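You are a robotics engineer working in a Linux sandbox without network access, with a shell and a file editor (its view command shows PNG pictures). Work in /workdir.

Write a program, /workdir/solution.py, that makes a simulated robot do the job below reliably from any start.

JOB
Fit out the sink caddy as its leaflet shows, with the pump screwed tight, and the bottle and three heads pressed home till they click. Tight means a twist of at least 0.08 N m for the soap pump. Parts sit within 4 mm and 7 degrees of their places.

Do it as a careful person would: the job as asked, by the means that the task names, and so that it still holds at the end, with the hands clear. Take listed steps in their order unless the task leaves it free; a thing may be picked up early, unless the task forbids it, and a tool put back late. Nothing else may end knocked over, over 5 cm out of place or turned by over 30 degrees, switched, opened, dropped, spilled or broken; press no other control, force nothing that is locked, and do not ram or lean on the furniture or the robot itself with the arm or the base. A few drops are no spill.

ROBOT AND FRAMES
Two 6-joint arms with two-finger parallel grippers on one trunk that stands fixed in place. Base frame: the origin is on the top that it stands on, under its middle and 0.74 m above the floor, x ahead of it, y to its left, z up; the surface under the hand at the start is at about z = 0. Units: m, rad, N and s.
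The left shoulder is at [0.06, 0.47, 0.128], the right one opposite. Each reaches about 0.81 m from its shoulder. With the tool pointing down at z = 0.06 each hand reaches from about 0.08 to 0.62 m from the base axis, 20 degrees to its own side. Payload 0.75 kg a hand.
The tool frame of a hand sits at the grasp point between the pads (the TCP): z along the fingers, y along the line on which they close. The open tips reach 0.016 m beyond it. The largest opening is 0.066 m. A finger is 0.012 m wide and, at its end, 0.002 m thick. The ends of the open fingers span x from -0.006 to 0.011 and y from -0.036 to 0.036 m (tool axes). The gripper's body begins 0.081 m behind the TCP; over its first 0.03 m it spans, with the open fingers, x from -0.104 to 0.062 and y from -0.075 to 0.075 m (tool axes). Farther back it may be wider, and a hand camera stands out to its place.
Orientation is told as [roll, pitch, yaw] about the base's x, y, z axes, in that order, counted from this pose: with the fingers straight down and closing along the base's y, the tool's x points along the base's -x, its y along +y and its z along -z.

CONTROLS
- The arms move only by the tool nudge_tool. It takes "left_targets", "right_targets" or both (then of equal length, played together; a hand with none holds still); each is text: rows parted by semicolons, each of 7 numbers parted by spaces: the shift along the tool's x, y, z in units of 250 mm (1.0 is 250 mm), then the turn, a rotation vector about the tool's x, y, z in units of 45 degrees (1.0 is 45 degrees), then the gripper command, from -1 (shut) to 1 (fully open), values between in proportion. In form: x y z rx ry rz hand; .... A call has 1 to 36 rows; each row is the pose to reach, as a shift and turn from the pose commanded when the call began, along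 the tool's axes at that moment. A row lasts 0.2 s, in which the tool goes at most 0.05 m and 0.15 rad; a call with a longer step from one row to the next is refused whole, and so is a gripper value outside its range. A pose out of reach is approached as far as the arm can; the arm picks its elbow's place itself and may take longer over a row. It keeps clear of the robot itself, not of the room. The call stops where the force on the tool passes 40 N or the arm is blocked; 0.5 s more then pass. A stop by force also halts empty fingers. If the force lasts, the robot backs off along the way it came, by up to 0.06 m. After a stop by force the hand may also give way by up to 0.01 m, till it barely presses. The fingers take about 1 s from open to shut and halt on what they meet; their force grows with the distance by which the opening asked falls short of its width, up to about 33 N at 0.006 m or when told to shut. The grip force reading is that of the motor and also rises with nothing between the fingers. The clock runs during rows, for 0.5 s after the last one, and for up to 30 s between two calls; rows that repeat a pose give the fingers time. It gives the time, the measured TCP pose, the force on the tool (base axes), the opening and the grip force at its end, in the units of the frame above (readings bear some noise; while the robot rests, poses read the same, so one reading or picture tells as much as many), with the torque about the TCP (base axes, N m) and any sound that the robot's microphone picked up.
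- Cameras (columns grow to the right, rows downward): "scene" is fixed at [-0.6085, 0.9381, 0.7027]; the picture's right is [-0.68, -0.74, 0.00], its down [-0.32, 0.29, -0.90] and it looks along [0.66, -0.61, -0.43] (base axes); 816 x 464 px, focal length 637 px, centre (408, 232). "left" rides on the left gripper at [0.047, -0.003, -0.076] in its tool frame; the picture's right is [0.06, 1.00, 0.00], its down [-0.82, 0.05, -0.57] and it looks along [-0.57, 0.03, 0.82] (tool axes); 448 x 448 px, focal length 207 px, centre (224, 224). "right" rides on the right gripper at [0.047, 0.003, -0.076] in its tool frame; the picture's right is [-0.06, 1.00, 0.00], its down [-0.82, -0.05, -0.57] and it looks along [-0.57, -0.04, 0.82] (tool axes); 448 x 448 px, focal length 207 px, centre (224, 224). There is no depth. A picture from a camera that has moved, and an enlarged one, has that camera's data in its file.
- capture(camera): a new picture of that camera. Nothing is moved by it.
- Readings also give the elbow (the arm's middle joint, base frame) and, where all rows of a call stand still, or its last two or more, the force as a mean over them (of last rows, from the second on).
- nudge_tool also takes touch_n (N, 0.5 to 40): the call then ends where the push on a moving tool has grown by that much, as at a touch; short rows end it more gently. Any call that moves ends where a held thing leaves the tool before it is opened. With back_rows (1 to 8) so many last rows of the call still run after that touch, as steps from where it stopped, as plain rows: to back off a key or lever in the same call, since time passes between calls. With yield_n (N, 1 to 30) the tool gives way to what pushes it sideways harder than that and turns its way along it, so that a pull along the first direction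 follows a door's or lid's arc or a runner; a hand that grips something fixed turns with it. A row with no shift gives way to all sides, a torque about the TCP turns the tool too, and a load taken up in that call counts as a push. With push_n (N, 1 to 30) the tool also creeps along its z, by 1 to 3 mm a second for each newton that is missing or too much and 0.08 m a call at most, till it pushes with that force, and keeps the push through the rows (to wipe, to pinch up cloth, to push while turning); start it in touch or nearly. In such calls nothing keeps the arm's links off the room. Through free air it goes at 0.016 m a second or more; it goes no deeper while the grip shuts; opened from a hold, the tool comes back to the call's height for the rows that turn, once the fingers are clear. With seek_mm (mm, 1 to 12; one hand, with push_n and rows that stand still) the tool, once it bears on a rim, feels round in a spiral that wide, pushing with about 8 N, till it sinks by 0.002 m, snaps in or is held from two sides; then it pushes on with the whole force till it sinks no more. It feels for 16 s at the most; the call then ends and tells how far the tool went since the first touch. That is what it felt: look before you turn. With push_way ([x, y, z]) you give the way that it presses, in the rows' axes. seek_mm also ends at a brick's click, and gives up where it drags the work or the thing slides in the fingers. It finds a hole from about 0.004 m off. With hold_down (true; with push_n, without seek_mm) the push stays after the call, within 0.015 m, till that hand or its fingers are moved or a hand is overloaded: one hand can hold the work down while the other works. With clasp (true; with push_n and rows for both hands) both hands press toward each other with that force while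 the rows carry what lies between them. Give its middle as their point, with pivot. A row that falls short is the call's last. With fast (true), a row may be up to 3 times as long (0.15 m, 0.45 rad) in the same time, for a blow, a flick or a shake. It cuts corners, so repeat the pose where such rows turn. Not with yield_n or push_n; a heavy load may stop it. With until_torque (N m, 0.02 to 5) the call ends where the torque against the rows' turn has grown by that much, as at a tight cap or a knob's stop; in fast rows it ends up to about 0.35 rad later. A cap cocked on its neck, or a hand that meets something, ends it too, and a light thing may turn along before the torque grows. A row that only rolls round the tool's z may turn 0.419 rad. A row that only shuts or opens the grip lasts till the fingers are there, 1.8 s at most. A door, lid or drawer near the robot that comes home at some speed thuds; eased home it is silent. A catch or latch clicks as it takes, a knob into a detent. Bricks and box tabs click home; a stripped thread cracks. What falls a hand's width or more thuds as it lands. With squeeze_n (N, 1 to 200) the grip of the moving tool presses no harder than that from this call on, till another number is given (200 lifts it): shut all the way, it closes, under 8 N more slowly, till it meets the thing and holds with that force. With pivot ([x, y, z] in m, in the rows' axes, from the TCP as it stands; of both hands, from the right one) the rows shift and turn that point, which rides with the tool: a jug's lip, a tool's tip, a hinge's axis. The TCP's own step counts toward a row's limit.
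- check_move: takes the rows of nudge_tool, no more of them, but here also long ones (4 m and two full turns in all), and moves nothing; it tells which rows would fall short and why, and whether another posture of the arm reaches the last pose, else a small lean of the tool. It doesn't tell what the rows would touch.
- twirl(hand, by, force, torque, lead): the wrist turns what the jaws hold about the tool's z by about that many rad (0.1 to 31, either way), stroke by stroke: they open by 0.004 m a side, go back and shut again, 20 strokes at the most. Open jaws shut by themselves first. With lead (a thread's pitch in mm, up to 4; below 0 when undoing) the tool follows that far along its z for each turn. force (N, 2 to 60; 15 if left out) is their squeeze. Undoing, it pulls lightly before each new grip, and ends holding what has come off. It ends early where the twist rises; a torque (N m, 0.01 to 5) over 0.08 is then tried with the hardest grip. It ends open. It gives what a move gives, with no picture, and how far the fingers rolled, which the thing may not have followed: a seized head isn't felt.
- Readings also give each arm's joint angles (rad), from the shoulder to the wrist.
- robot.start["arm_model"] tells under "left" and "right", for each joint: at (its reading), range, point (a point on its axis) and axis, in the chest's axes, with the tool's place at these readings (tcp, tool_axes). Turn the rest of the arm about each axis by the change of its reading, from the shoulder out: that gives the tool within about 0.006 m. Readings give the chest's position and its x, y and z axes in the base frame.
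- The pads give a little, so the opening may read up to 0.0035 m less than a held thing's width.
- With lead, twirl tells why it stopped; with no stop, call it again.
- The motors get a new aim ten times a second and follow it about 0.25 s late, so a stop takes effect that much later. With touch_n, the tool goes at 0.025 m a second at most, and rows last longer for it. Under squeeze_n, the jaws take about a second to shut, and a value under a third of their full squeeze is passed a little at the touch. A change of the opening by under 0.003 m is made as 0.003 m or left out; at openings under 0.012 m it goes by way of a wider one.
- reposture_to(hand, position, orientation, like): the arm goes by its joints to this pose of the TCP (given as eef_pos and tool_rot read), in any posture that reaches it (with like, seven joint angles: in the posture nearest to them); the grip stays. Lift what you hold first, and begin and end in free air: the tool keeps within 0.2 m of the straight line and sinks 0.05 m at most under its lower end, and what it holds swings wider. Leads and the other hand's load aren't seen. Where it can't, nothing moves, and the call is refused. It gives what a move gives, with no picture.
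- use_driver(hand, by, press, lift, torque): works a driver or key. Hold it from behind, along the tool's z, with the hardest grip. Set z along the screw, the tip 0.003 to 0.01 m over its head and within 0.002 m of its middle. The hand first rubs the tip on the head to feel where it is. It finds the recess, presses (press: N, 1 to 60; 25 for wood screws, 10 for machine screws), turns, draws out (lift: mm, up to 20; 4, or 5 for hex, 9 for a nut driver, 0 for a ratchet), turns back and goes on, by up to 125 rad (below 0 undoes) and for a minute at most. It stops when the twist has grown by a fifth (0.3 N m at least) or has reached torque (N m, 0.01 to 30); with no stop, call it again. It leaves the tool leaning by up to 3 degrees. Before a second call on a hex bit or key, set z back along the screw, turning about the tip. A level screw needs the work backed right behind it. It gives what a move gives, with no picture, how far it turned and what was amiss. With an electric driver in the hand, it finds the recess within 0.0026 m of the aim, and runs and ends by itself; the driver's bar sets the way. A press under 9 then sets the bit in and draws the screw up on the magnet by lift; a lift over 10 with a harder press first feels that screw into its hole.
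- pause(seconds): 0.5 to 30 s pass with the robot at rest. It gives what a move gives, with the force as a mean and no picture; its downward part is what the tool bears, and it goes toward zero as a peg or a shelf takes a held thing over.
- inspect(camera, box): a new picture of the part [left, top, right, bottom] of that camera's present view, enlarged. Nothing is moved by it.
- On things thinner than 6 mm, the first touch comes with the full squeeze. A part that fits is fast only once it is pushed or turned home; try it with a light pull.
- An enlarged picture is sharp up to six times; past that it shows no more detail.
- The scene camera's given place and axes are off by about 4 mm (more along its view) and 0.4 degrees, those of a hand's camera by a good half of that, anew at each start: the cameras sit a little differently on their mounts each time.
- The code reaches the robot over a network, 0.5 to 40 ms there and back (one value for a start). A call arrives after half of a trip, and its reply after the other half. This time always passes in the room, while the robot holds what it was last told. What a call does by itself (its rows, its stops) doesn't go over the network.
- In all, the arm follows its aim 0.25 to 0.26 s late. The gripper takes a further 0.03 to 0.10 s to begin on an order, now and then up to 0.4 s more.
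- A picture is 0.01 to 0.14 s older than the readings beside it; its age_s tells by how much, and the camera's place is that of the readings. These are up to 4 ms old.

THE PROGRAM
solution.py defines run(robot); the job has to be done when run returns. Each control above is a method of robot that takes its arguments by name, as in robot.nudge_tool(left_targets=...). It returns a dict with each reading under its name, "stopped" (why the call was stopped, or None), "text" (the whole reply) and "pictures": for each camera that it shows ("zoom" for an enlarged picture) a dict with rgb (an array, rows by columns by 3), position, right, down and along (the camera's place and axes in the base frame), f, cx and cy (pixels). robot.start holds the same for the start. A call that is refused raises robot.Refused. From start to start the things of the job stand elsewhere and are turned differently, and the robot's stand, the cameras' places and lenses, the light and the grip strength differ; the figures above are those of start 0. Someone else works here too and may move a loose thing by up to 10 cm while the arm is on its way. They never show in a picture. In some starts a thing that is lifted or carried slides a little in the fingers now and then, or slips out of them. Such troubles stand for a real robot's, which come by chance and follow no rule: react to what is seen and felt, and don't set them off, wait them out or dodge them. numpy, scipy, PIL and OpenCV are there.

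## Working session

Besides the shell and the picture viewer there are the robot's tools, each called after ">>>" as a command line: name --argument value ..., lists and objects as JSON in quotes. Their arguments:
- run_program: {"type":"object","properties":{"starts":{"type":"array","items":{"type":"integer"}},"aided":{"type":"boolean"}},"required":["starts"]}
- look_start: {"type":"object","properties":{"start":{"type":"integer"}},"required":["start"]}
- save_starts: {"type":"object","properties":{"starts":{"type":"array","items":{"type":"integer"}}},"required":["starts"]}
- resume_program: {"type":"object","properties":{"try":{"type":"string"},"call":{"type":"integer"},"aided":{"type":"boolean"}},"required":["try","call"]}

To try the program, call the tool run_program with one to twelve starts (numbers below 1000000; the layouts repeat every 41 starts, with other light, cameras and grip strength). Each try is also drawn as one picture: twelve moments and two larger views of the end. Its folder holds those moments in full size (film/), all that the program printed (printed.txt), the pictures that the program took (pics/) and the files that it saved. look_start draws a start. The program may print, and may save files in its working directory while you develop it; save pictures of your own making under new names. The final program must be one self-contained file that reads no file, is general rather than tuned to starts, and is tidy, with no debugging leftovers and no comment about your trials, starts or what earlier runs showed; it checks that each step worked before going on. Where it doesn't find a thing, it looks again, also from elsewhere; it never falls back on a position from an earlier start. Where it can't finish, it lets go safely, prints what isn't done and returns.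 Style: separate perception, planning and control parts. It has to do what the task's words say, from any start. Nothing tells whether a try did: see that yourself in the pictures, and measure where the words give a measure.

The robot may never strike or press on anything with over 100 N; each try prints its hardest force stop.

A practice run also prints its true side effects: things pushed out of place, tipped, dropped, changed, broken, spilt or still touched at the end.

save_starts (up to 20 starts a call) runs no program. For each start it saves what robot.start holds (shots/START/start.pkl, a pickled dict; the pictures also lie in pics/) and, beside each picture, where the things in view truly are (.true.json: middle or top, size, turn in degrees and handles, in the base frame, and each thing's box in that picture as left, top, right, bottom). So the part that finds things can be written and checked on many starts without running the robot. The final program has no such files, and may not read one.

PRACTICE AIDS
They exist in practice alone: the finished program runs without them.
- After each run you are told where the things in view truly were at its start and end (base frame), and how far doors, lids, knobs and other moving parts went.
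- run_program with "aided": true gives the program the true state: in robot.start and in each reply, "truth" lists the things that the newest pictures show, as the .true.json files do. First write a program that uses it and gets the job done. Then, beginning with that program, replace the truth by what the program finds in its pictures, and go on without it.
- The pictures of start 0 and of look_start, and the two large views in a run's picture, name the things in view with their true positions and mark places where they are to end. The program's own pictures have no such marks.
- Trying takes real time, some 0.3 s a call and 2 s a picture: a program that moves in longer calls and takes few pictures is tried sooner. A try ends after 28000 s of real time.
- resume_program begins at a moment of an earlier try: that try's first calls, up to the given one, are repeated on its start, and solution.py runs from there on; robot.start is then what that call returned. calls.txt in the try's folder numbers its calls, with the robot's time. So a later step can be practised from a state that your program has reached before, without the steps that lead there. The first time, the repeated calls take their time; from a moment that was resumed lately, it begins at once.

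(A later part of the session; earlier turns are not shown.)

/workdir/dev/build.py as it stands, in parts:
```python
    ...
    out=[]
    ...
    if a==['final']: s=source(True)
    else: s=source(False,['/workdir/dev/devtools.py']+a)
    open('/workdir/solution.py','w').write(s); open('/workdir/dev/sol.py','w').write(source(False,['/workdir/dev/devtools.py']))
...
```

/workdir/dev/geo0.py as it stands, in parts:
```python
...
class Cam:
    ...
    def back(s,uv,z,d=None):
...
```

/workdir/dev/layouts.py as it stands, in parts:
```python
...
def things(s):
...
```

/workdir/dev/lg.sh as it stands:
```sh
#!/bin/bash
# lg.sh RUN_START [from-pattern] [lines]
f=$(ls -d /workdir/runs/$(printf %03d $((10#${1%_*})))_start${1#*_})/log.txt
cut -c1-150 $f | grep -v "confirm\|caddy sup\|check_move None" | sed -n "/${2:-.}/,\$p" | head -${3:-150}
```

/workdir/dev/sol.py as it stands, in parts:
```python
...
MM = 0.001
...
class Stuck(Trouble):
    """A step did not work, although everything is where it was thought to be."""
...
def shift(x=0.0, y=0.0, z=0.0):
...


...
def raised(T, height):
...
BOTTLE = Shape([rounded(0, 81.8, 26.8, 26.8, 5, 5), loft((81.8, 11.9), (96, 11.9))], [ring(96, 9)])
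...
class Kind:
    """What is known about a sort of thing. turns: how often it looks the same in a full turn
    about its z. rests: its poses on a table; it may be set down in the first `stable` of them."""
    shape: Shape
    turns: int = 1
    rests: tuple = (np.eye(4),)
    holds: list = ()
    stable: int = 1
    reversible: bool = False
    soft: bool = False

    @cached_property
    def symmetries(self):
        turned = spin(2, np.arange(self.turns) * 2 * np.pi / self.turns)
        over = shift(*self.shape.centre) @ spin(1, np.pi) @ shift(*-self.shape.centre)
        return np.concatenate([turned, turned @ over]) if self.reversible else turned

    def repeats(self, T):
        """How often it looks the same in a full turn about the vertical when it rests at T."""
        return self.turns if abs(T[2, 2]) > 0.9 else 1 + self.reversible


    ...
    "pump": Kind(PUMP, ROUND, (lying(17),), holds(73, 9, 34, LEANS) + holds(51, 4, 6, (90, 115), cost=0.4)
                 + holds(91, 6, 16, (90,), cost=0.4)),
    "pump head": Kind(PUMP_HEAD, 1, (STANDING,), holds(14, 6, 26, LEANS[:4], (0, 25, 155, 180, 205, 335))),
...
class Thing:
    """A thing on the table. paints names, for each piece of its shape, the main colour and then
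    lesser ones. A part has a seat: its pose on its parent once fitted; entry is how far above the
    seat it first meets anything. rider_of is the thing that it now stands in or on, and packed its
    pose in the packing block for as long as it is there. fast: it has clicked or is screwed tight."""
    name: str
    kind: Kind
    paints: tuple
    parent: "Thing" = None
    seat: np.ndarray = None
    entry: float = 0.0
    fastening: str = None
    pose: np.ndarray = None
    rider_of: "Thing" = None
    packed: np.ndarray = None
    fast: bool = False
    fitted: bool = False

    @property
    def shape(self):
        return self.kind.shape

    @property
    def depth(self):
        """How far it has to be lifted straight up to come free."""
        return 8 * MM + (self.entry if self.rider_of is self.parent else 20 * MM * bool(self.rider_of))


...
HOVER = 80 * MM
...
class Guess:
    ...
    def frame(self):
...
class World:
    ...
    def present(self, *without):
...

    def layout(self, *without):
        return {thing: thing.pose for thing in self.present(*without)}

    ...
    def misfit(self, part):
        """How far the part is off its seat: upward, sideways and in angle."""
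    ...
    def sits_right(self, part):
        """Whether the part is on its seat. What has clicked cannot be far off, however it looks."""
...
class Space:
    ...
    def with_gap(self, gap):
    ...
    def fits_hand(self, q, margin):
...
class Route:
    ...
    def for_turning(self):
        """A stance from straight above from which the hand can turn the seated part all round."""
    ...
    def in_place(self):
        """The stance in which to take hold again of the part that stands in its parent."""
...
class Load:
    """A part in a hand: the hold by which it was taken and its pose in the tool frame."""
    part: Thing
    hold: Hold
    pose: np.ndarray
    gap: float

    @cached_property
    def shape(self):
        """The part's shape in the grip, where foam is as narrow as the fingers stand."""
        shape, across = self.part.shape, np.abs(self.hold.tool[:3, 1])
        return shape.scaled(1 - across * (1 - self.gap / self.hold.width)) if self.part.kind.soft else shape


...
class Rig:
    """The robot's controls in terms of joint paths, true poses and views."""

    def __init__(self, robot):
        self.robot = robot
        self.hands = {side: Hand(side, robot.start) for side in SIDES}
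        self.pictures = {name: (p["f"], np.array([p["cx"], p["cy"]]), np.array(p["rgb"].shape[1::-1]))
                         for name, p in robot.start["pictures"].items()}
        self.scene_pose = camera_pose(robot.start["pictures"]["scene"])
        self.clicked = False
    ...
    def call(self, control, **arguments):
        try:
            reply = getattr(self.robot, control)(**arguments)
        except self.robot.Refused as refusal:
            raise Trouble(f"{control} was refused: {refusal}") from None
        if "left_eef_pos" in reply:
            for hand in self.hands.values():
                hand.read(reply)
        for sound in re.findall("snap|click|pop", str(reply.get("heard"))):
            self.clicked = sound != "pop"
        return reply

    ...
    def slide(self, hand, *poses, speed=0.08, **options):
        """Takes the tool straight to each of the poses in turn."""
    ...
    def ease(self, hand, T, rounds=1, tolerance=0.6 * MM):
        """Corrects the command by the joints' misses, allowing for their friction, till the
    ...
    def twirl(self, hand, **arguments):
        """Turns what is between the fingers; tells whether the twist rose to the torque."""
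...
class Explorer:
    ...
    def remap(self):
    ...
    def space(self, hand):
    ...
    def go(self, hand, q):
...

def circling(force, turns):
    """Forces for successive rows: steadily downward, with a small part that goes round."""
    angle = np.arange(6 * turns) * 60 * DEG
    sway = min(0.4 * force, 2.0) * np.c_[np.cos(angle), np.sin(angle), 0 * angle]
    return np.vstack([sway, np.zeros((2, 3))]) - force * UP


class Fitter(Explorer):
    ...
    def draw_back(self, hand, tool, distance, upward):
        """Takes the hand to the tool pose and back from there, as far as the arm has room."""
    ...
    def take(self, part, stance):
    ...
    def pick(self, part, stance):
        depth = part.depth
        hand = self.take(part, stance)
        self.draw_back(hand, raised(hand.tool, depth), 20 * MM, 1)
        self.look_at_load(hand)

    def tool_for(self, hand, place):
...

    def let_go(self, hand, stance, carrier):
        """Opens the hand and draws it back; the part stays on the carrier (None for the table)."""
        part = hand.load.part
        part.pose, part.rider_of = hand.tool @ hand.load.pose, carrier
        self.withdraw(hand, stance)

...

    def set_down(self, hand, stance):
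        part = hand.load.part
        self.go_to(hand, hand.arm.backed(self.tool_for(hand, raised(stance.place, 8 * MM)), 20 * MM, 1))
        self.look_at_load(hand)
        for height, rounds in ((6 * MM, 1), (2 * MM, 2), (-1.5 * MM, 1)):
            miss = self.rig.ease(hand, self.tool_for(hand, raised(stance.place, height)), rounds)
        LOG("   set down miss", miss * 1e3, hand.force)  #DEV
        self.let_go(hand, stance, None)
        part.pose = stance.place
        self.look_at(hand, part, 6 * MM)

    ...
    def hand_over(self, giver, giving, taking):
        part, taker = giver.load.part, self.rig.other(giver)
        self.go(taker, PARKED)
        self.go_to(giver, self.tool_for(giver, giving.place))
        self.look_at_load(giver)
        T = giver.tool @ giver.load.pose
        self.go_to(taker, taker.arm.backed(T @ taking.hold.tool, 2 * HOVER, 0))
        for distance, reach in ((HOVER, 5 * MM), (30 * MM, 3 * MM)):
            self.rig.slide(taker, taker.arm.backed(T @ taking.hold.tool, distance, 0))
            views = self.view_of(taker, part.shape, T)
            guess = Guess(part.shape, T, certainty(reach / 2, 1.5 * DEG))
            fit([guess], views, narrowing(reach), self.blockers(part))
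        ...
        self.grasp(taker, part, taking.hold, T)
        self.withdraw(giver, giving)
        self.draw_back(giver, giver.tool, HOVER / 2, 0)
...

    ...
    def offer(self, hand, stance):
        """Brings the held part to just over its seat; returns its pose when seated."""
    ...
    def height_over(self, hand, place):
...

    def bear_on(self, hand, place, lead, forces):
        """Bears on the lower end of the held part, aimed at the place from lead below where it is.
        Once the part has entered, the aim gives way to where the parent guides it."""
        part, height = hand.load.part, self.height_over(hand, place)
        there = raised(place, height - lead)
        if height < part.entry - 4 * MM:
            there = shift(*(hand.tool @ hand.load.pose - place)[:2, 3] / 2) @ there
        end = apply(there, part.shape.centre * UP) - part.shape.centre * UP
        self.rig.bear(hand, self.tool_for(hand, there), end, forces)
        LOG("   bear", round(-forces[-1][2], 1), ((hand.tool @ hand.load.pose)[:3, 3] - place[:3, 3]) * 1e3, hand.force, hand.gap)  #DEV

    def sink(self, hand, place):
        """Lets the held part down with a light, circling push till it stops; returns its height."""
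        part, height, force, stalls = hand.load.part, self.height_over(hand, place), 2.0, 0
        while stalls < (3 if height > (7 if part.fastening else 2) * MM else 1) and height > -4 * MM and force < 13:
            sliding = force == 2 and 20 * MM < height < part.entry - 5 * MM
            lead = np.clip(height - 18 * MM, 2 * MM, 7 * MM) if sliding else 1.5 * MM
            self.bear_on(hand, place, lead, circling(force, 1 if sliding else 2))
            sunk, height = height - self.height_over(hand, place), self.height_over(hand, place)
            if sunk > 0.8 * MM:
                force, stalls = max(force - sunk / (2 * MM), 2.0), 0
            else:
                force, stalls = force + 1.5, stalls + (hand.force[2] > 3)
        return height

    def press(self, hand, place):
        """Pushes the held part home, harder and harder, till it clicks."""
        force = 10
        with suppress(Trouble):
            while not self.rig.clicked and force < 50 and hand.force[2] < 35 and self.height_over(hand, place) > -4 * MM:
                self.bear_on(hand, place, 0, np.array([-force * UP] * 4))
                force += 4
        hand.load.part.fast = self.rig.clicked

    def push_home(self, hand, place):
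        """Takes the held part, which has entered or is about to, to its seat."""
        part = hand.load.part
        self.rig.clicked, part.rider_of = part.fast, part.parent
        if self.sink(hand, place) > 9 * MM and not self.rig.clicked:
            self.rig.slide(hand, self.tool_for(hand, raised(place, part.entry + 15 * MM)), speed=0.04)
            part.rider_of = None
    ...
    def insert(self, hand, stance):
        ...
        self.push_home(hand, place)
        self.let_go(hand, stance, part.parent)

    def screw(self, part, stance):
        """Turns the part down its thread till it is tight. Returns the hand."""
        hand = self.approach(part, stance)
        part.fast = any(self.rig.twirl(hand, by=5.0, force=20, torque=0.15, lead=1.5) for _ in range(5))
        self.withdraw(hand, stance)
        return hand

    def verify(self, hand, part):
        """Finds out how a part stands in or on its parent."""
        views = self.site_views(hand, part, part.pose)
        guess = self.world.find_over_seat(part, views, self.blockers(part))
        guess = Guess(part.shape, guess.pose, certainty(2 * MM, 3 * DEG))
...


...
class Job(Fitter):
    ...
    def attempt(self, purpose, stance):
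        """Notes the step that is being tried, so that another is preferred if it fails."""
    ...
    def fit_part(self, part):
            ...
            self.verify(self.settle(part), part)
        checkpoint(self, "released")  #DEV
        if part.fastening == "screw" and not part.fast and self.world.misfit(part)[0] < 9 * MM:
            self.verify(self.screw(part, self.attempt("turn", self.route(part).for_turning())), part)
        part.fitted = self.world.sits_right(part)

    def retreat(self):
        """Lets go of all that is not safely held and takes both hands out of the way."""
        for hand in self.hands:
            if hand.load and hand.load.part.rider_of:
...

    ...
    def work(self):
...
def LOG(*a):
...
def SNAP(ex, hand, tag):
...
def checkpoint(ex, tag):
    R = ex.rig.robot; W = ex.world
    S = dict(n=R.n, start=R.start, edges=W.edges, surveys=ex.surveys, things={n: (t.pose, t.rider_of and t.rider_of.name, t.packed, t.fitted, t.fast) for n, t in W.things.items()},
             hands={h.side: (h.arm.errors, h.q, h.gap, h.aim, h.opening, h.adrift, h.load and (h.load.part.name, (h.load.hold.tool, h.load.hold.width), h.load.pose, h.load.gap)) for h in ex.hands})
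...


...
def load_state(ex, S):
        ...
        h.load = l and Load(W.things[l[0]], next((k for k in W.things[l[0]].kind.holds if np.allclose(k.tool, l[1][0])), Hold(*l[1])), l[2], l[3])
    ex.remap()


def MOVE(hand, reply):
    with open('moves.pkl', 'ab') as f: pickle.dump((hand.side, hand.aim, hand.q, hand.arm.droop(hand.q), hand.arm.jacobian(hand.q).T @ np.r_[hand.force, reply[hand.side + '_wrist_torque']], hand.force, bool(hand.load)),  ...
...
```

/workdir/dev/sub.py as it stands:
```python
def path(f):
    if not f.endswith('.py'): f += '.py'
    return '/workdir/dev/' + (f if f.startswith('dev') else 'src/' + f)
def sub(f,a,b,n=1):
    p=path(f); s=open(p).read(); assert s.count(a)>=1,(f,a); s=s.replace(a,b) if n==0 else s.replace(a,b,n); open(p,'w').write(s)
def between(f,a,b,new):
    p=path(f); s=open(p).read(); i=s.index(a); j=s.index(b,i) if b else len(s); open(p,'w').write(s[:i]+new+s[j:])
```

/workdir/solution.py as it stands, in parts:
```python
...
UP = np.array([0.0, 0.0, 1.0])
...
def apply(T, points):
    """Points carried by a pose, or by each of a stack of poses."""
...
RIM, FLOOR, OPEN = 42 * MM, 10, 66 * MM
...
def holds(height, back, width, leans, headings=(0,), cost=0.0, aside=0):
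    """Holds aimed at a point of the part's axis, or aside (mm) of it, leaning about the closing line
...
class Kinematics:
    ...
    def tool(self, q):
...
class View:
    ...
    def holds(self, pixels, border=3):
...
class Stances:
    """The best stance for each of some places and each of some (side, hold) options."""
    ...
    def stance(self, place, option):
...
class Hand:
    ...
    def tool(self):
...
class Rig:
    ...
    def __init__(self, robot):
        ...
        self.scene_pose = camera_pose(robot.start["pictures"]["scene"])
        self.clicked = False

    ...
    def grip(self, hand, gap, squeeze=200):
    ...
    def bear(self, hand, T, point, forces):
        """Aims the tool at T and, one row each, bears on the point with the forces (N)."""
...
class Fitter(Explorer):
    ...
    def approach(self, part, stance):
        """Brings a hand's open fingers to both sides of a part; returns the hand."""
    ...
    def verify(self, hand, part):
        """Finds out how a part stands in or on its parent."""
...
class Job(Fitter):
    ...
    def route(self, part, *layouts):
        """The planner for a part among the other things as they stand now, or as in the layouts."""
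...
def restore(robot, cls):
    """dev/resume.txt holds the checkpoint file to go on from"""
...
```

```bash
cd /workdir
sed -n 78,100p runs/025_start0/printed.txt | cut -c1-150; dev/lg.sh 38_23 "CHECKPOINT bottle" 36 | tail -14; python3 - <<'E'
import pickle,glob,json
f=sorted(glob.glob('/workdir/runs/038_start23/pics/*.json'))
print(f[-3:]); print(len(f))
E
cat runs/038_start23/printed.txt | head
```

```text
   bear 3.0 [-0.55 -1.31 36.81] [0.3 0.3 1.1] 0.0328
   bear 3.0 [-1.99 -1.45 32.39] [-0.4 -1.1  0.5] 0.0328
   bear 3.0 [-0.86 -1.8  28.57] [0.9 1.  0.6] 0.0328
   bear 3.0 [-1.99 -0.98 23.96] [-0.1  0.5  0. ] 0.0328
   bear 3.0 [-0.86 -1.11 20.  ] [ 0.  -0.2  0.2] 0.0328
   bear 3.0 [-1.45 -2.01 16.39] [-0.5 -1.3  0.3] 0.0328
   bear 3.0 [-0.57 -0.36 12.96] [ 0.5 -0.1  0.7] 0.0328
   bear 3.0 [-1.38 -0.59  9.17] [ 1.2  0.6 -0.6] 0.0328
   bear 3.0 [-0.76 -0.24  6.3 ] [ 1.5 -1.3  0.6] 0.0328
   call 275 nudge_tool ['heard: pop'] None {}
   bear 3.0 [ 0.3  -0.72  5.11] [-0.4 -0.6  5.1] 0.0328
   bear 3.0 [ 0.87 -0.93  5.13] [-0.4  0.   7.1] 0.0328
   bear 4.5 [ 0.96 -0.88  5.11] [-0.3 -0.4  5.6] 0.0328
   bear 6.0 [ 0.46 -0.79  5.11] [-2.3  2.1  8.5] 0.0328
   bear 1.0 [ 0.38 -0.79  5.12] [ 0.41 -0.23  1.94] 0.0328
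  [13] snap down
height 5.1160481080897435
CHECKPOINT down 281 t 438.5 cpu 3
   call 282 nudge_tool ['heard: snap'] None {}
   call 285 inspect [] None {'3.80 times; it has an f, cx and cy of its own': ''}
   call 286 inspect [] None {'1.53 times; it has an f, cx and cy of its own': ''}
   call 287 inspect [] None {'4.23 times; it has an f, cx and cy of its own': ''}
   call 288 inspect [] None {'2.06 times; it has an f, cx and cy of its own': ''}
   route bottle seat 0.04
   seat right lean 0 up 0.0 cost 0.04 [ 426.66 -144.41   74.  ]
  [33] bottle in the hand sup 0.98 seen 398 moved [ 0.1 -0.2 -6.4] mm [-1.7 -0.5  0.2] deg
  [36] bottle sup 0.99 seen 1389 moved [ 0.1 -0.1  0.1] mm [ 0.1 -0.2 -0.1] deg
   at 8.0 [ 0.41  0.31 37.52] [ 3.4  2.5 -1.2]
   at 4.0 [-0.48 -0.88 34.6 ] [ 1.2 -0.1 -0.1]
   at 0.0 [-0.24 -0.09 33.07] [-0.5  0.6  0.2]
   at -3.0 [ 1.07 -0.29 28.38] [0.6 0.6 0. ]
   bear 2.0 [ 0.24 -2.58 24.2 ] [-0.3 -1.4 -0.8] 0.0529
   bear 2.0 [ 0.58 -2.72 17.68] [-1.4 -0.5 -0.2] 0.0529
   bear 2.0 [ 0.19 -2.69 14.7 ] [ 1.4  0.5 -0.3] 0.0529
   bear 2.0 [ 0.06 -2.85 12.29] [-1.5 -0.2  0.2] 0.0529
   bear 2.0 [-0.13 -2.57  9.17] [-0.9 -0.4 -0.6] 0.0529
   bear 2.0 [ 0.23 -2.24  6.21] [-0.4 -0.6 -1. ] 0.0529
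['/workdir/runs/038_start23/pics/940_zoom.json', '/workdir/runs/038_start23/pics/941_zoom.json', '/workdir/runs/038_start23/pics/942_zoom.json']
265
Trying again: the blue pad does not sit right yet.
All parts are fitted.
```

```bash
cd /workdir && cat > dev/x9.py <<'E'
def run(robot):
    job, _ = restore(robot, Job); W = job.world; rig = job.rig; b = W.things['bottle']; R = rig.robot
    job.verify(rig.hands['right'], b)
    hold = holds(89, 12, 24, (0,))[0]
    st = Stances(job.route(b).spaces, [('right', hold)], [b.pose], b.kind.symmetries, 0.0, 0.8).stance(0, 0)
    hand = job.approach(b, st); rig.grip(hand, 0); T = hand.tool; p = apply(b.pose, 0.089 * UP)
    def push(F, tag=''):
        rig.bear(hand, T, p, np.array([F] * 3, float)); print(tag, F, (hand.tool[:3, 3] - T[:3, 3]) * 1e3, hand.force, R.last.get('heard')); return R.last.get('heard')
    for way in ([1, 0, 0], [0, 1, 0], [-1, 0, 0], [0, 0, 1]):
        for f in (1, 2, 3, 4, 6):
            if push(np.array(way) * f): break
        push([0, 0, 0])
        if not rig.clicked:
            for f in (5, 10, 14, 18, 22, 26, 30, 34):
                if push([0, 0, -f], 'down'): break
            push([0, 0, -1]); 
    rig.grip(hand, OPEN)
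E
python3 dev/build.py dev/x9.py; echo runs/038_start23/cp_277.pkl > dev/resume.txt; sed -i 's/self.clicked = False$/self.clicked = True/' solution.py
```

```text
2686 lines
```

>>> resume_program --try "038_start23" --call 277

```text
start 23: the program ran to its end; ended at 444 s after 40 calls; force stops 0; side effects: none; picture: runs/044_start23/film.png
truly, at the start (base frame, m): sink caddy middle [0.419, -0.032, 0.021], turned 97.0 degrees; caddy divider middle [0.341, 0.382, 0.032], turned -55.0 degrees; caddy divider middle [0.367, 0.345, 0.032], turned -55.0 degrees; washing-up pad middle [0.212, 0.182, 0.013], turned -41.0 degrees; washing-up pad middle [0.14, -0.003, 0.013], turned -10.0 degrees; washing-up pad middle [0.254, -0.046, 0.013], turned -66.0 degrees; dish brush handle middle [0.292, -0.249, 0.054], turned -102.0 degrees; cup brush handle middle [0.342, -0.276, 0.064], turned -121.0 degrees; dish soap bottle middle [0.201, 0.355, 0.027], turned -44.0 degrees; soap pump middle [0.552, 0.366, 0.017], turned 68.0 degrees; pump head middle [0.442, -0.346, 0.011], turned 23.0 degrees; dish brush head middle [0.521, -0.288, 0.022], turned -170.0 degrees; cup brush head middle [0.404, -0.276, 0.02], turned -96.0 degrees; caddy leaflet middle [0.615, 0.005, 0.133], turned -93.0 degrees; packing block middle [0.367, 0.345, 0.034], turned -55.0 degrees
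truly, at the end (base frame, m): sink caddy middle [0.418, -0.033, 0.021], turned 97.0 degrees; caddy divider middle [0.419, -0.037, 0.038], turned 97.0 degrees; caddy divider middle [0.422, -0.072, 0.038], turned -83.0 degrees; washing-up pad middle [0.212, 0.182, 0.013], turned -41.0 degrees; washing-up pad middle [0.14, -0.003, 0.013], turned -10.0 degrees; washing-up pad middle [0.254, -0.046, 0.013], turned -66.0 degrees; dish brush handle middle [0.292, -0.249, 0.054], turned -102.0 degrees; cup brush handle middle [0.342, -0.276, 0.064], turned -121.0 degrees; dish soap bottle middle [0.431, -0.145, 0.058], turned 97.0 degrees; soap pump middle [0.552, 0.366, 0.017], turned 68.0 degrees; pump head middle [0.442, -0.346, 0.011], turned 23.0 degrees; dish brush head middle [0.521, -0.288, 0.022], turned -170.0 degrees; cup brush head middle [0.404, -0.276, 0.02], turned -96.0 degrees; caddy leaflet middle [0.615, 0.005, 0.133], turned -93.0 degrees; packing block middle [0.365, 0.346, 0.034], turned -55.0 degrees
 [1 0 0] [ 0.   -0.09  0.  ] [-2.36 -1.31  3.05] None
 [2 0 0] [ 0.11 -0.09  0.02] [-4.12 -0.96  1.79] None
 [3 0 0] [ 0.2  -0.1   0.02] [-5.93 -1.52  0.01] None
 [4 0 0] [ 1.99  0.02 -0.37] [-5.68  0.18  0.35] None
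 [6 0 0] [ 4.19 -0.24 -0.25] [-6.03  2.08 -0.03] None
 [0, 0, 0] [ 3.5  -0.25  0.04] [ 2.67  1.8  -1.97] None
 [0 1 0] [ 3.36 -0.18  0.02] [4.82 2.25 1.6 ] None
 [0 2 0] [ 3.34 -0.16  0.09] [ 2.89 -1.37 -1.08] None
 [0 3 0] [ 2.56 -0.29 -0.01] [ 2.61 -2.47  1.1 ] None
 [0 4 0] [ 2.55 -0.29  0.09] [ 1.48 -5.09 -0.62] None
 [0 6 0] [ 2.54 -0.17  0.14] [ 2.37 -8.5   2.54] None
 [0, 0, 0] [ 2.61 -0.38 -0.07] [3.16 1.86 5.53] None
 [-1  0  0] [ 2.59 -0.42  0.03] [3.99 1.71 0.61] None
 [-2  0  0] [ 2.49 -0.41  0.03] [6.21 2.23 1.53] None
 [-3  0  0] [ 0.92 -0.74  0.05] [ 3.74 -0.84 -0.46] None
 [-4  0  0] [ 0.86 -0.71  0.08] [ 6.09 -0.23  1.52] None
 [-6  0  0] [-0.66 -0.87  0.07] [ 7.16 -1.46  2.43] None
 [0, 0, 0] [-0.84 -1.15 -0.12] [-2.01 -1.24  2.11] None
 [0 0 1] [-0.87 -1.18 -0.14] [-3.99 -2.81 -1.35] None
 [0 0 2] [-0.85 -1.18 -0.11] [-3.06 -2.83 -3.54] None
 [0 0 3] [-0.77 -1.18 -0.14] [-1.7  -1.32  1.31] None
 [0 0 4] [-0.78 -1.18 -0.04] [-1.75 -1.21 -1.2 ] None
 [0 0 6] [-0.05 -0.96  0.3 ] [-1.63 -1.55 -1.36] None
 [0, 0, 0] [-0.04 -0.85  0.2 ] [-1.57 -0.99  3.24] None
```

```bash
cd /workdir && grep -B7 -A3 "call 267" runs/038_start23/log.txt | cut -c1-150;  grep -B3 -A2 "call 264" runs/038_start2/log.txt | cut -c1-150; grep -B3 -A2 "call 249" runs/038_start3/log.txt | cut -c1-150; grep -n "twirl\|misfit\|pump sup\|bottle sup" runs/026_start0/printed.txt | cut -c1-150; cat dev/x5.py | tail -30
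```

```text
   bear 2.0 [ 0.23 -2.24  6.21] [-0.4 -0.6 -1. ] 0.0529
   bear 2.0 [ 0.93 -2.11  5.39] [-1.1 -1.2  4.6] 0.0529
   bear 2.0 [ 1.14 -2.03  4.9 ] [-0.2 -0.4  6.9] 0.0529
   bear 10.0 [ 1.   -2.16  4.69] [0.81 1.42 9.96] 0.0529
   bear 14.0 [ 0.89 -2.14  4.4 ] [-0.54 -0.7  15.15] 0.0529
   bear 18.0 [ 0.73 -2.13  4.22] [-0.07 -0.37 19.15] 0.0529
   bear 22.0 [ 0.63 -1.84  4.12] [ 0.07  0.58 23.51] 0.0529
   call 267 nudge_tool None {'heard': 'snap'}
   bear 26.0 [ 0.73 -0.21  3.24] [ 3.67  3.52 25.5 ] 0.0529
   bear 0.5 [ 0.87 -0.45  3.75] [-2.21 -2.25  0.78] 0.0529
  [37] snap down
   bear 2.0 [-0.13 -0.49  1.2 ] [-0.4  0.   4.4] 0.0533
   bear 10.0 [-0.23 -1.32  0.68] [-1.85  0.63 13.3 ] 0.0533
   bear 14.0 [-0.29 -1.44  0.47] [-0.24  1.87 18.58] 0.0533
   call 264 nudge_tool None {'heard': 'snap'}
   bear 18.0 [ 0.87 -1.8  -0.23] [ 2.71  5.97 21.21] 0.0533
   bear 0.5 [ 0.26 -0.68 -0.2 ] [0.79 1.12 0.57] 0.0533
   bear 2.0 [-0.33 -0.2   1.38] [ 1.5 -1.   0.9] 0.0533
   bear 2.0 [ 0.11 -0.26  1.08] [ 0.5 -1.6  8.3] 0.0533
   bear 10.0 [-0.04 -0.17  0.6 ] [ 0.11  1.32 16.15] 0.0533
   call 249 nudge_tool None {'heard': 'snap'}
   bear 14.0 [-0.34 -0.53 -0.11] [-0.16  2.76 20.52] 0.0533
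   bear 0.5 [-0.25 -0.71 -0.1 ] [-0.59  0.07  4.21] 0.0533
6:CHECKPOINT before twirl 300 t 463.5 cpu 1
7:   call 301 twirl None {'fingers rolled': 3.997, 'strokes': 3}
33:   call 304 twirl None {'fingers rolled': 3.997, 'strokes': 3}
43:   call 307 twirl the twist at the wrist rose to the torque asked for {'fingers rolled': 1.658, 'strokes': 3}
52:   call 310 twirl the twist at the wrist rose to the torque asked for {'fingers rolled': 1.187, 'strokes': 2}
62:   call 313 twirl the twist at the wrist rose to the torque asked for {'fingers rolled': 1.815, 'strokes': 3}


def run(robot):
    cv2.setNumThreads(1); ex, resumed = restore(robot, Fitter)
    if not resumed:
        ex.rise(); ov = ex.get_bearings(); ex.take_stock(ov); dump(ex.rig, ov, caddy=ex.caddy.pose); checkpoint(ex, 'stock')
    for part in list(ex.things.values())[5:7]:
        if part.rider_of is part.parent: continue
        print('==', part.name)
        while True:
            hand = next((h for h in ex.hands if h.load), None)
            if hand is None:
                st = ex.route(part, {}).from_rest(); ex.pick(part, st); hand = ex.rig.hands[st.side]; checkpoint(ex, 'picked')
            what, st = ex.route(part, {}).from_hand(hand.side, hand.load.hold)
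            if what == 'table': ex.set_down(hand, st); continue
            h = ex.insert(hand, st); print('height', h * 1e3); checkpoint(ex, 'down')
            ex.let_go(hand, st, part.parent); ex.verify(hand, part)
            checkpoint(ex, part.name); break
    print(ex.rig.robot.last['text'])
```

```bash
cd /workdir && cat > /tmp/e.py <<'E'
import sys; sys.path.insert(0,'dev')
from sub import *
sub('70_control','''        self.clicked = False

''','''        self.latches = 0

''')
sub('70_control','''    """The robot's controls in terms of joint paths, true poses and views."""''','''    """The robot's controls in terms of joint paths, true poses and views. latches counts the
    clicks that were heard, less the pops with which a latch lets go."""''')
sub('70_control','''            self.clicked = sound != "pop"''','''            self.latches += -1 if sound == "pop" else 1''')
sub('70_control','''    pose: np.ndarray
    gap: float

    @cached''','''    pose: np.ndarray
    gap: float
    trim: np.ndarray = 0.0

    @cached''')
sub('70_control','''the hold by which it was taken and its pose in the tool frame."""''','''the hold by which it was taken, its pose in the tool frame, the opening at
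    which it was taken and the sideways correction of the aim while it is pushed."""''')
sub('15_parts','''in the first `stable` of them."""''','''in the first `stable` of them.
    mouth: the height of the rim with which it meets its parent last."""''')
sub('15_parts','''    soft: bool = False
''','''    soft: bool = False
    mouth: float = 0.0
''')
sub('15_parts','''holds(91, 6, 16, (90,), cost=0.4)),''','''holds(91, 6, 16, (90,), cost=0.4), mouth=62 * MM),''')
sub('45_world','''    def layout(self''','''    def latched(self):
        return [part for part in self.parts if part.fast and part.fastening == "click"]

    def topmost(self, thing):
        return next((self.topmost(rider) for rider in self.present() if rider.rider_of is thing), thing)

    def layout(self''')
between('85_skills','    def bear_on(self','    def screw(self','''    def bear_on(self, hand, place, lead, forces):
        """Bears on the mouth of the held part, aimed at the place from lead below where it is. The
        aim gives way where the caddy guides the part; elsewhere it is steered back to the middle."""
        load, part, height = hand.load, hand.load.part, self.height_over(hand, place)
        mouth = part.kind.mouth * UP
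        aside = (apply(hand.tool @ load.pose, mouth) - apply(place, mouth)) * [1, 1, 0]
        if part.parent is self.world.caddy and not part.kind.soft:
            load.trim = aside / 2 * (height < part.entry - 4 * MM)
        else:
            load.trim = np.clip(load.trim - aside / 2, -3 * MM, 3 * MM)
        there = shift(*load.trim) @ raised(place, height - lead)
        end = apply(there, part.shape.centre * UP) - part.shape.centre * UP + mouth
        self.rig.bear(hand, self.tool_for(hand, there), end, forces)
        LOG("   bear", round(-forces[-1][2], 1), (apply(hand.tool @ load.pose, mouth) - apply(place, mouth)) * 1e3, hand.force, hand.gap)  #DEV

    def back_out(self, hand, place):
        part = hand.load.part
        self.rig.slide(hand, self.tool_for(hand, raised(place, part.entry + 15 * MM)), speed=0.04)
        part.rider_of = None
        raise Stuck(f"the {part.name} does not go in")

    def enter(self, hand, place, rim):
        """Dabs the held part at its opening, whose rim it meets at this height, till it is in."""
        self.rig.ease(hand, self.tool_for(hand, raised(place, rim + 8 * MM)))
        for dab in DABS:
            for height, rounds in ((4 * MM, 5), (0, 1), (-3 * MM, 1)):
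                self.rig.ease(hand, self.tool_for(hand, raised(place @ shift(*dab), rim + height)), rounds)
                LOG("   at", round(height * 1e3, 1), ((hand.tool @ hand.load.pose)[:3, 3] - place[:3, 3]) * 1e3, hand.force)  #DEV
            if self.height_over(hand, place) > rim - 2.5 * MM:
                self.bear_on(hand, place, 1.5 * MM, circling(2.5, 2))
            if self.height_over(hand, place) < rim - 2.5 * MM:
                return
        self.back_out(hand, place)

    def sink(self, hand, place):
        """Lets the held part down with a light, circling push till it stops; returns its height."""
        part, height, force, stalls = hand.load.part, self.height_over(hand, place), 2.0, 0
        while stalls < (3 if height > (7 if part.fastening else 2) * MM else 1) and height > -4 * MM and force < 13:
            sliding = force == 2 and 20 * MM < height < part.entry - 5 * MM
            lead = np.clip(height - 18 * MM, 2 * MM, 7 * MM) if sliding else 1.5 * MM
            self.bear_on(hand, place, lead, circling(force, 1 if sliding else 2))
            sunk, height = height - self.height_over(hand, place), self.height_over(hand, place)
            if sunk > 0.8 * MM:
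                force, stalls = max(force - sunk / (2 * MM), 2.0), 0
            else:
                force, stalls = force + 1.5, stalls + (hand.force[2] > 3)
        return height

    def press(self, hand, place, latches):
        """Pushes on the held part, harder and harder, till so many latches have clicked in all."""
        force = 10
        with suppress(Trouble):
            while self.rig.latches < latches and force < 50 and hand.force[2] < 35 \\
                    and self.height_over(hand, place) > -5 * MM:
                self.bear_on(hand, place, 0, np.array([-force * UP] * 4))
                force += 4
        return self.rig.latches >= latches

    def push_home(self, hand, place):
        """Takes the held part, which has entered, to its seat."""
        part = hand.load.part
        latches, part.rider_of = len(self.world.latched()) + (not part.fast), part.parent
        if self.sink(hand, place) > 9 * MM and self.rig.latches < latches:
            self.back_out(hand, place)
        if part.fastening == "click":
            part.fast = self.press(hand, place, latches)

    def release(self, hand, stance, place):
        """Takes the push off the held part, which is about at the place, and lets go of it there."""
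        part = hand.load.part
        if part.kind.soft:
            self.rig.ease(hand, self.tool_for(hand, raised(place, 0.5 * MM)), 4, 0.8 * MM)
        else:
            self.bear_on(hand, place, 0, np.array([-0.5 * UP] * 3))
        SNAP(self, hand, "down")  #DEV
        self.let_go(hand, stance, part.parent, self.tool_for(hand, raised(place, self.height_over(hand, place))))

    def insert(self, hand, stance):
        part = hand.load.part
        place = self.offer(hand, stance)
        for rim in sorted({part.entry, part.entry - part.kind.mouth}, reverse=True):
            self.enter(hand, place, rim)
        self.push_home(hand, place)
        self.release(hand, stance, place)

    def press_again(self, part, stance):
        """Takes hold of the top part of a stack and presses on it for a latch that has let go."""
        place = part.pose
        hand = self.take(part, stance)
        part.rider_of, place = part.parent, hand.tool @ hand.load.pose
        self.press(hand, place, len(self.world.latched()))
        self.release(hand, stance, place)
        return hand

''')
sub('85_skills','''        place = part.pose
        hand = self.take(part, stance)
        part.rider_of, place''','''        hand = self.take(part, stance)
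        part.rider_of, place''')
between('85_skills','    def let_go(self','    def set_down(self','''    def let_go(self, hand, stance, carrier, tool):
        """Leaves the part on the carrier (None for the table), centred at this pose of the tool."""
        part = hand.load.part
        part.pose, part.rider_of = tool @ hand.load.pose, carrier
        self.withdraw(hand, stance, tool)

    def withdraw(self, hand, stance, tool):
        """Opens the fingers as wide as there is room, centres them at the tool pose and draws them back."""
        hand.load = None
        gap, wide = stance.hold.gap, min(stance.hold.gap + 12 * MM, OPEN)
        roomy = self.space(hand).with_gap(wide).fits_hand(hand.q[None], 4 * MM)[0]
        self.rig.grip(hand, wide if roomy else gap)
        self.rig.ease(hand, tool, 2, 2 * MM)
        self.draw_back(hand, tool, HOVER, stance.upward)
        self.rig.grip(hand, OPEN)
        self.remap()

''')
sub('85_skills','self.let_go(hand, stance, None)','self.let_go(hand, stance, None, hand.tool)')
sub('85_skills','self.withdraw(giver, giving)','self.withdraw(giver, giving, giver.tool)')
between('85_skills','    def screw(self','    def verify(self','''    def screw(self, part, stance):
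        """Turns the part down its thread till it is tight or a latch lets go. Returns the hand."""
        hand, latches = self.approach(part, stance), self.rig.latches
        for _ in range(5):
            if not part.fast and self.rig.latches >= latches:
                part.fast = self.rig.twirl(hand, by=5.0, force=20, torque=0.15, lead=1.5)
        self.go(hand, hand.q)
        self.withdraw(hand, stance, hand.tool)
        return hand

''')
sub('85_skills','''def circling(force''','''DABS = np.array([(0, 0), (0, 0), (0.8, 0), (-0.8, 0), (0, 0.8), (0, -0.8)]) * MM


def circling(force''')
sub('90_job','''        self.let_go(hand, stance, part.parent)
        return hand
''','''        self.release(hand, stance, place)
        return hand

    def secure(self):
        """Presses the latched parts home again if a latch was heard to let go."""
        latched = self.world.latched()
        for part in dict.fromkeys(map(self.world.topmost, latched)):
            if self.rig.latches < len(latched):
                self.verify(self.press_again(part, self.attempt("seat", self.route(part).in_place())), part)
        self.rig.latches = len(latched)
''')
between('90_job','''        checkpoint(self, "released")''','    def retreat','''        checkpoint(self, "released")  #DEV
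        self.secure()
        if part.fastening == "screw" and not part.fast and self.world.misfit(part)[0] < 9 * MM:
            self.verify(self.screw(part, self.attempt("turn", self.route(part).for_turning())), part)
            self.secure()
        part.fitted = self.world.sits_right(part)

''')
sub('devtools',"S = dict(n=R.n, start=R.start,","S = dict(n=R.n, latches=ex.rig.latches, start=R.start,")
sub('devtools',"""    ex.remap()


def MOVE""","""    ex.rig.latches = S.get('latches', len(W.latched())); ex.remap()


def MOVE""")
E
python3 /tmp/e.py; grep -n "clicked" dev/src/*; cat > dev/x9.py <<'E'
def run(robot):
    job, _ = restore(robot, Job); job.prepare = lambda: None
    del job.world.parts[5:]
    job.rig.latches = 0
    job.work()
E
python3 dev/build.py dev/x9.py; echo runs/038_start23/cp_323.pkl > dev/resume.txt
```

```text
dev/src/15_parts.py:91:    pose in the packing block for as long as it is there. fast: it has clicked or is screwed tight."""
dev/src/45_world.py:79:        """Whether the part is on its seat. What has clicked cannot be far off, however it looks."""
dev/src/85_skills.py:296:        """Pushes on the held part, harder and harder, till so many latches have clicked in all."""
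2739 lines
```

>>> resume_program --try "038_start23" --call 323

```text
start 23: the program ran to its end; ended at 871 s after 276 calls; force stops 1, the hardest at 40 N; side effects: none; picture: runs/045_start23/film.png
truly, at the start (base frame, m): sink caddy middle [0.419, -0.032, 0.021], turned 97.0 degrees; caddy divider middle [0.341, 0.382, 0.032], turned -55.0 degrees; caddy divider middle [0.367, 0.345, 0.032], turned -55.0 degrees; washing-up pad middle [0.212, 0.182, 0.013], turned -41.0 degrees; washing-up pad middle [0.14, -0.003, 0.013], turned -10.0 degrees; washing-up pad middle [0.254, -0.046, 0.013], turned -66.0 degrees; dish brush handle middle [0.292, -0.249, 0.054], turned -102.0 degrees; cup brush handle middle [0.342, -0.276, 0.064], turned -121.0 degrees; dish soap bottle middle [0.201, 0.355, 0.027], turned -44.0 degrees; soap pump middle [0.552, 0.366, 0.017], turned 68.0 degrees; pump head middle [0.442, -0.346, 0.011], turned 23.0 degrees; dish brush head middle [0.521, -0.288, 0.022], turned -170.0 degrees; cup brush head middle [0.404, -0.276, 0.02], turned -96.0 degrees; caddy leaflet middle [0.615, 0.005, 0.133], turned -93.0 degrees; packing block middle [0.367, 0.345, 0.034], turned -55.0 degrees
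truly, at the end (base frame, m): sink caddy middle [0.394, -0.038, 0.021], turned 110.0 degrees; caddy divider middle [0.396, -0.042, 0.038], turned 110.0 degrees; caddy divider middle [0.407, -0.076, 0.038], turned -70.0 degrees; washing-up pad middle [0.212, 0.182, 0.013], turned -41.0 degrees; washing-up pad middle [0.14, -0.003, 0.013], turned -10.0 degrees; washing-up pad middle [0.254, -0.046, 0.013], turned -66.0 degrees; dish brush handle middle [0.292, -0.249, 0.054], turned -102.0 degrees; cup brush handle middle [0.342, -0.276, 0.064], turned -121.0 degrees; dish soap bottle middle [0.432, -0.144, 0.059], turned 110.0 degrees; soap pump middle [0.432, -0.144, 0.084], turned 116.0 degrees; pump head middle [0.428, -0.131, 0.134], turned 110.0 degrees; dish brush head middle [0.521, -0.288, 0.022], turned -170.0 degrees; cup brush head middle [0.404, -0.276, 0.02], turned -96.0 degrees; packing block middle [0.365, 0.346, 0.034], turned -55.0 degrees
Trying again: the pump does not sit right yet.
Trying again: the caddy is not where it was expected.
All parts are fitted.
```

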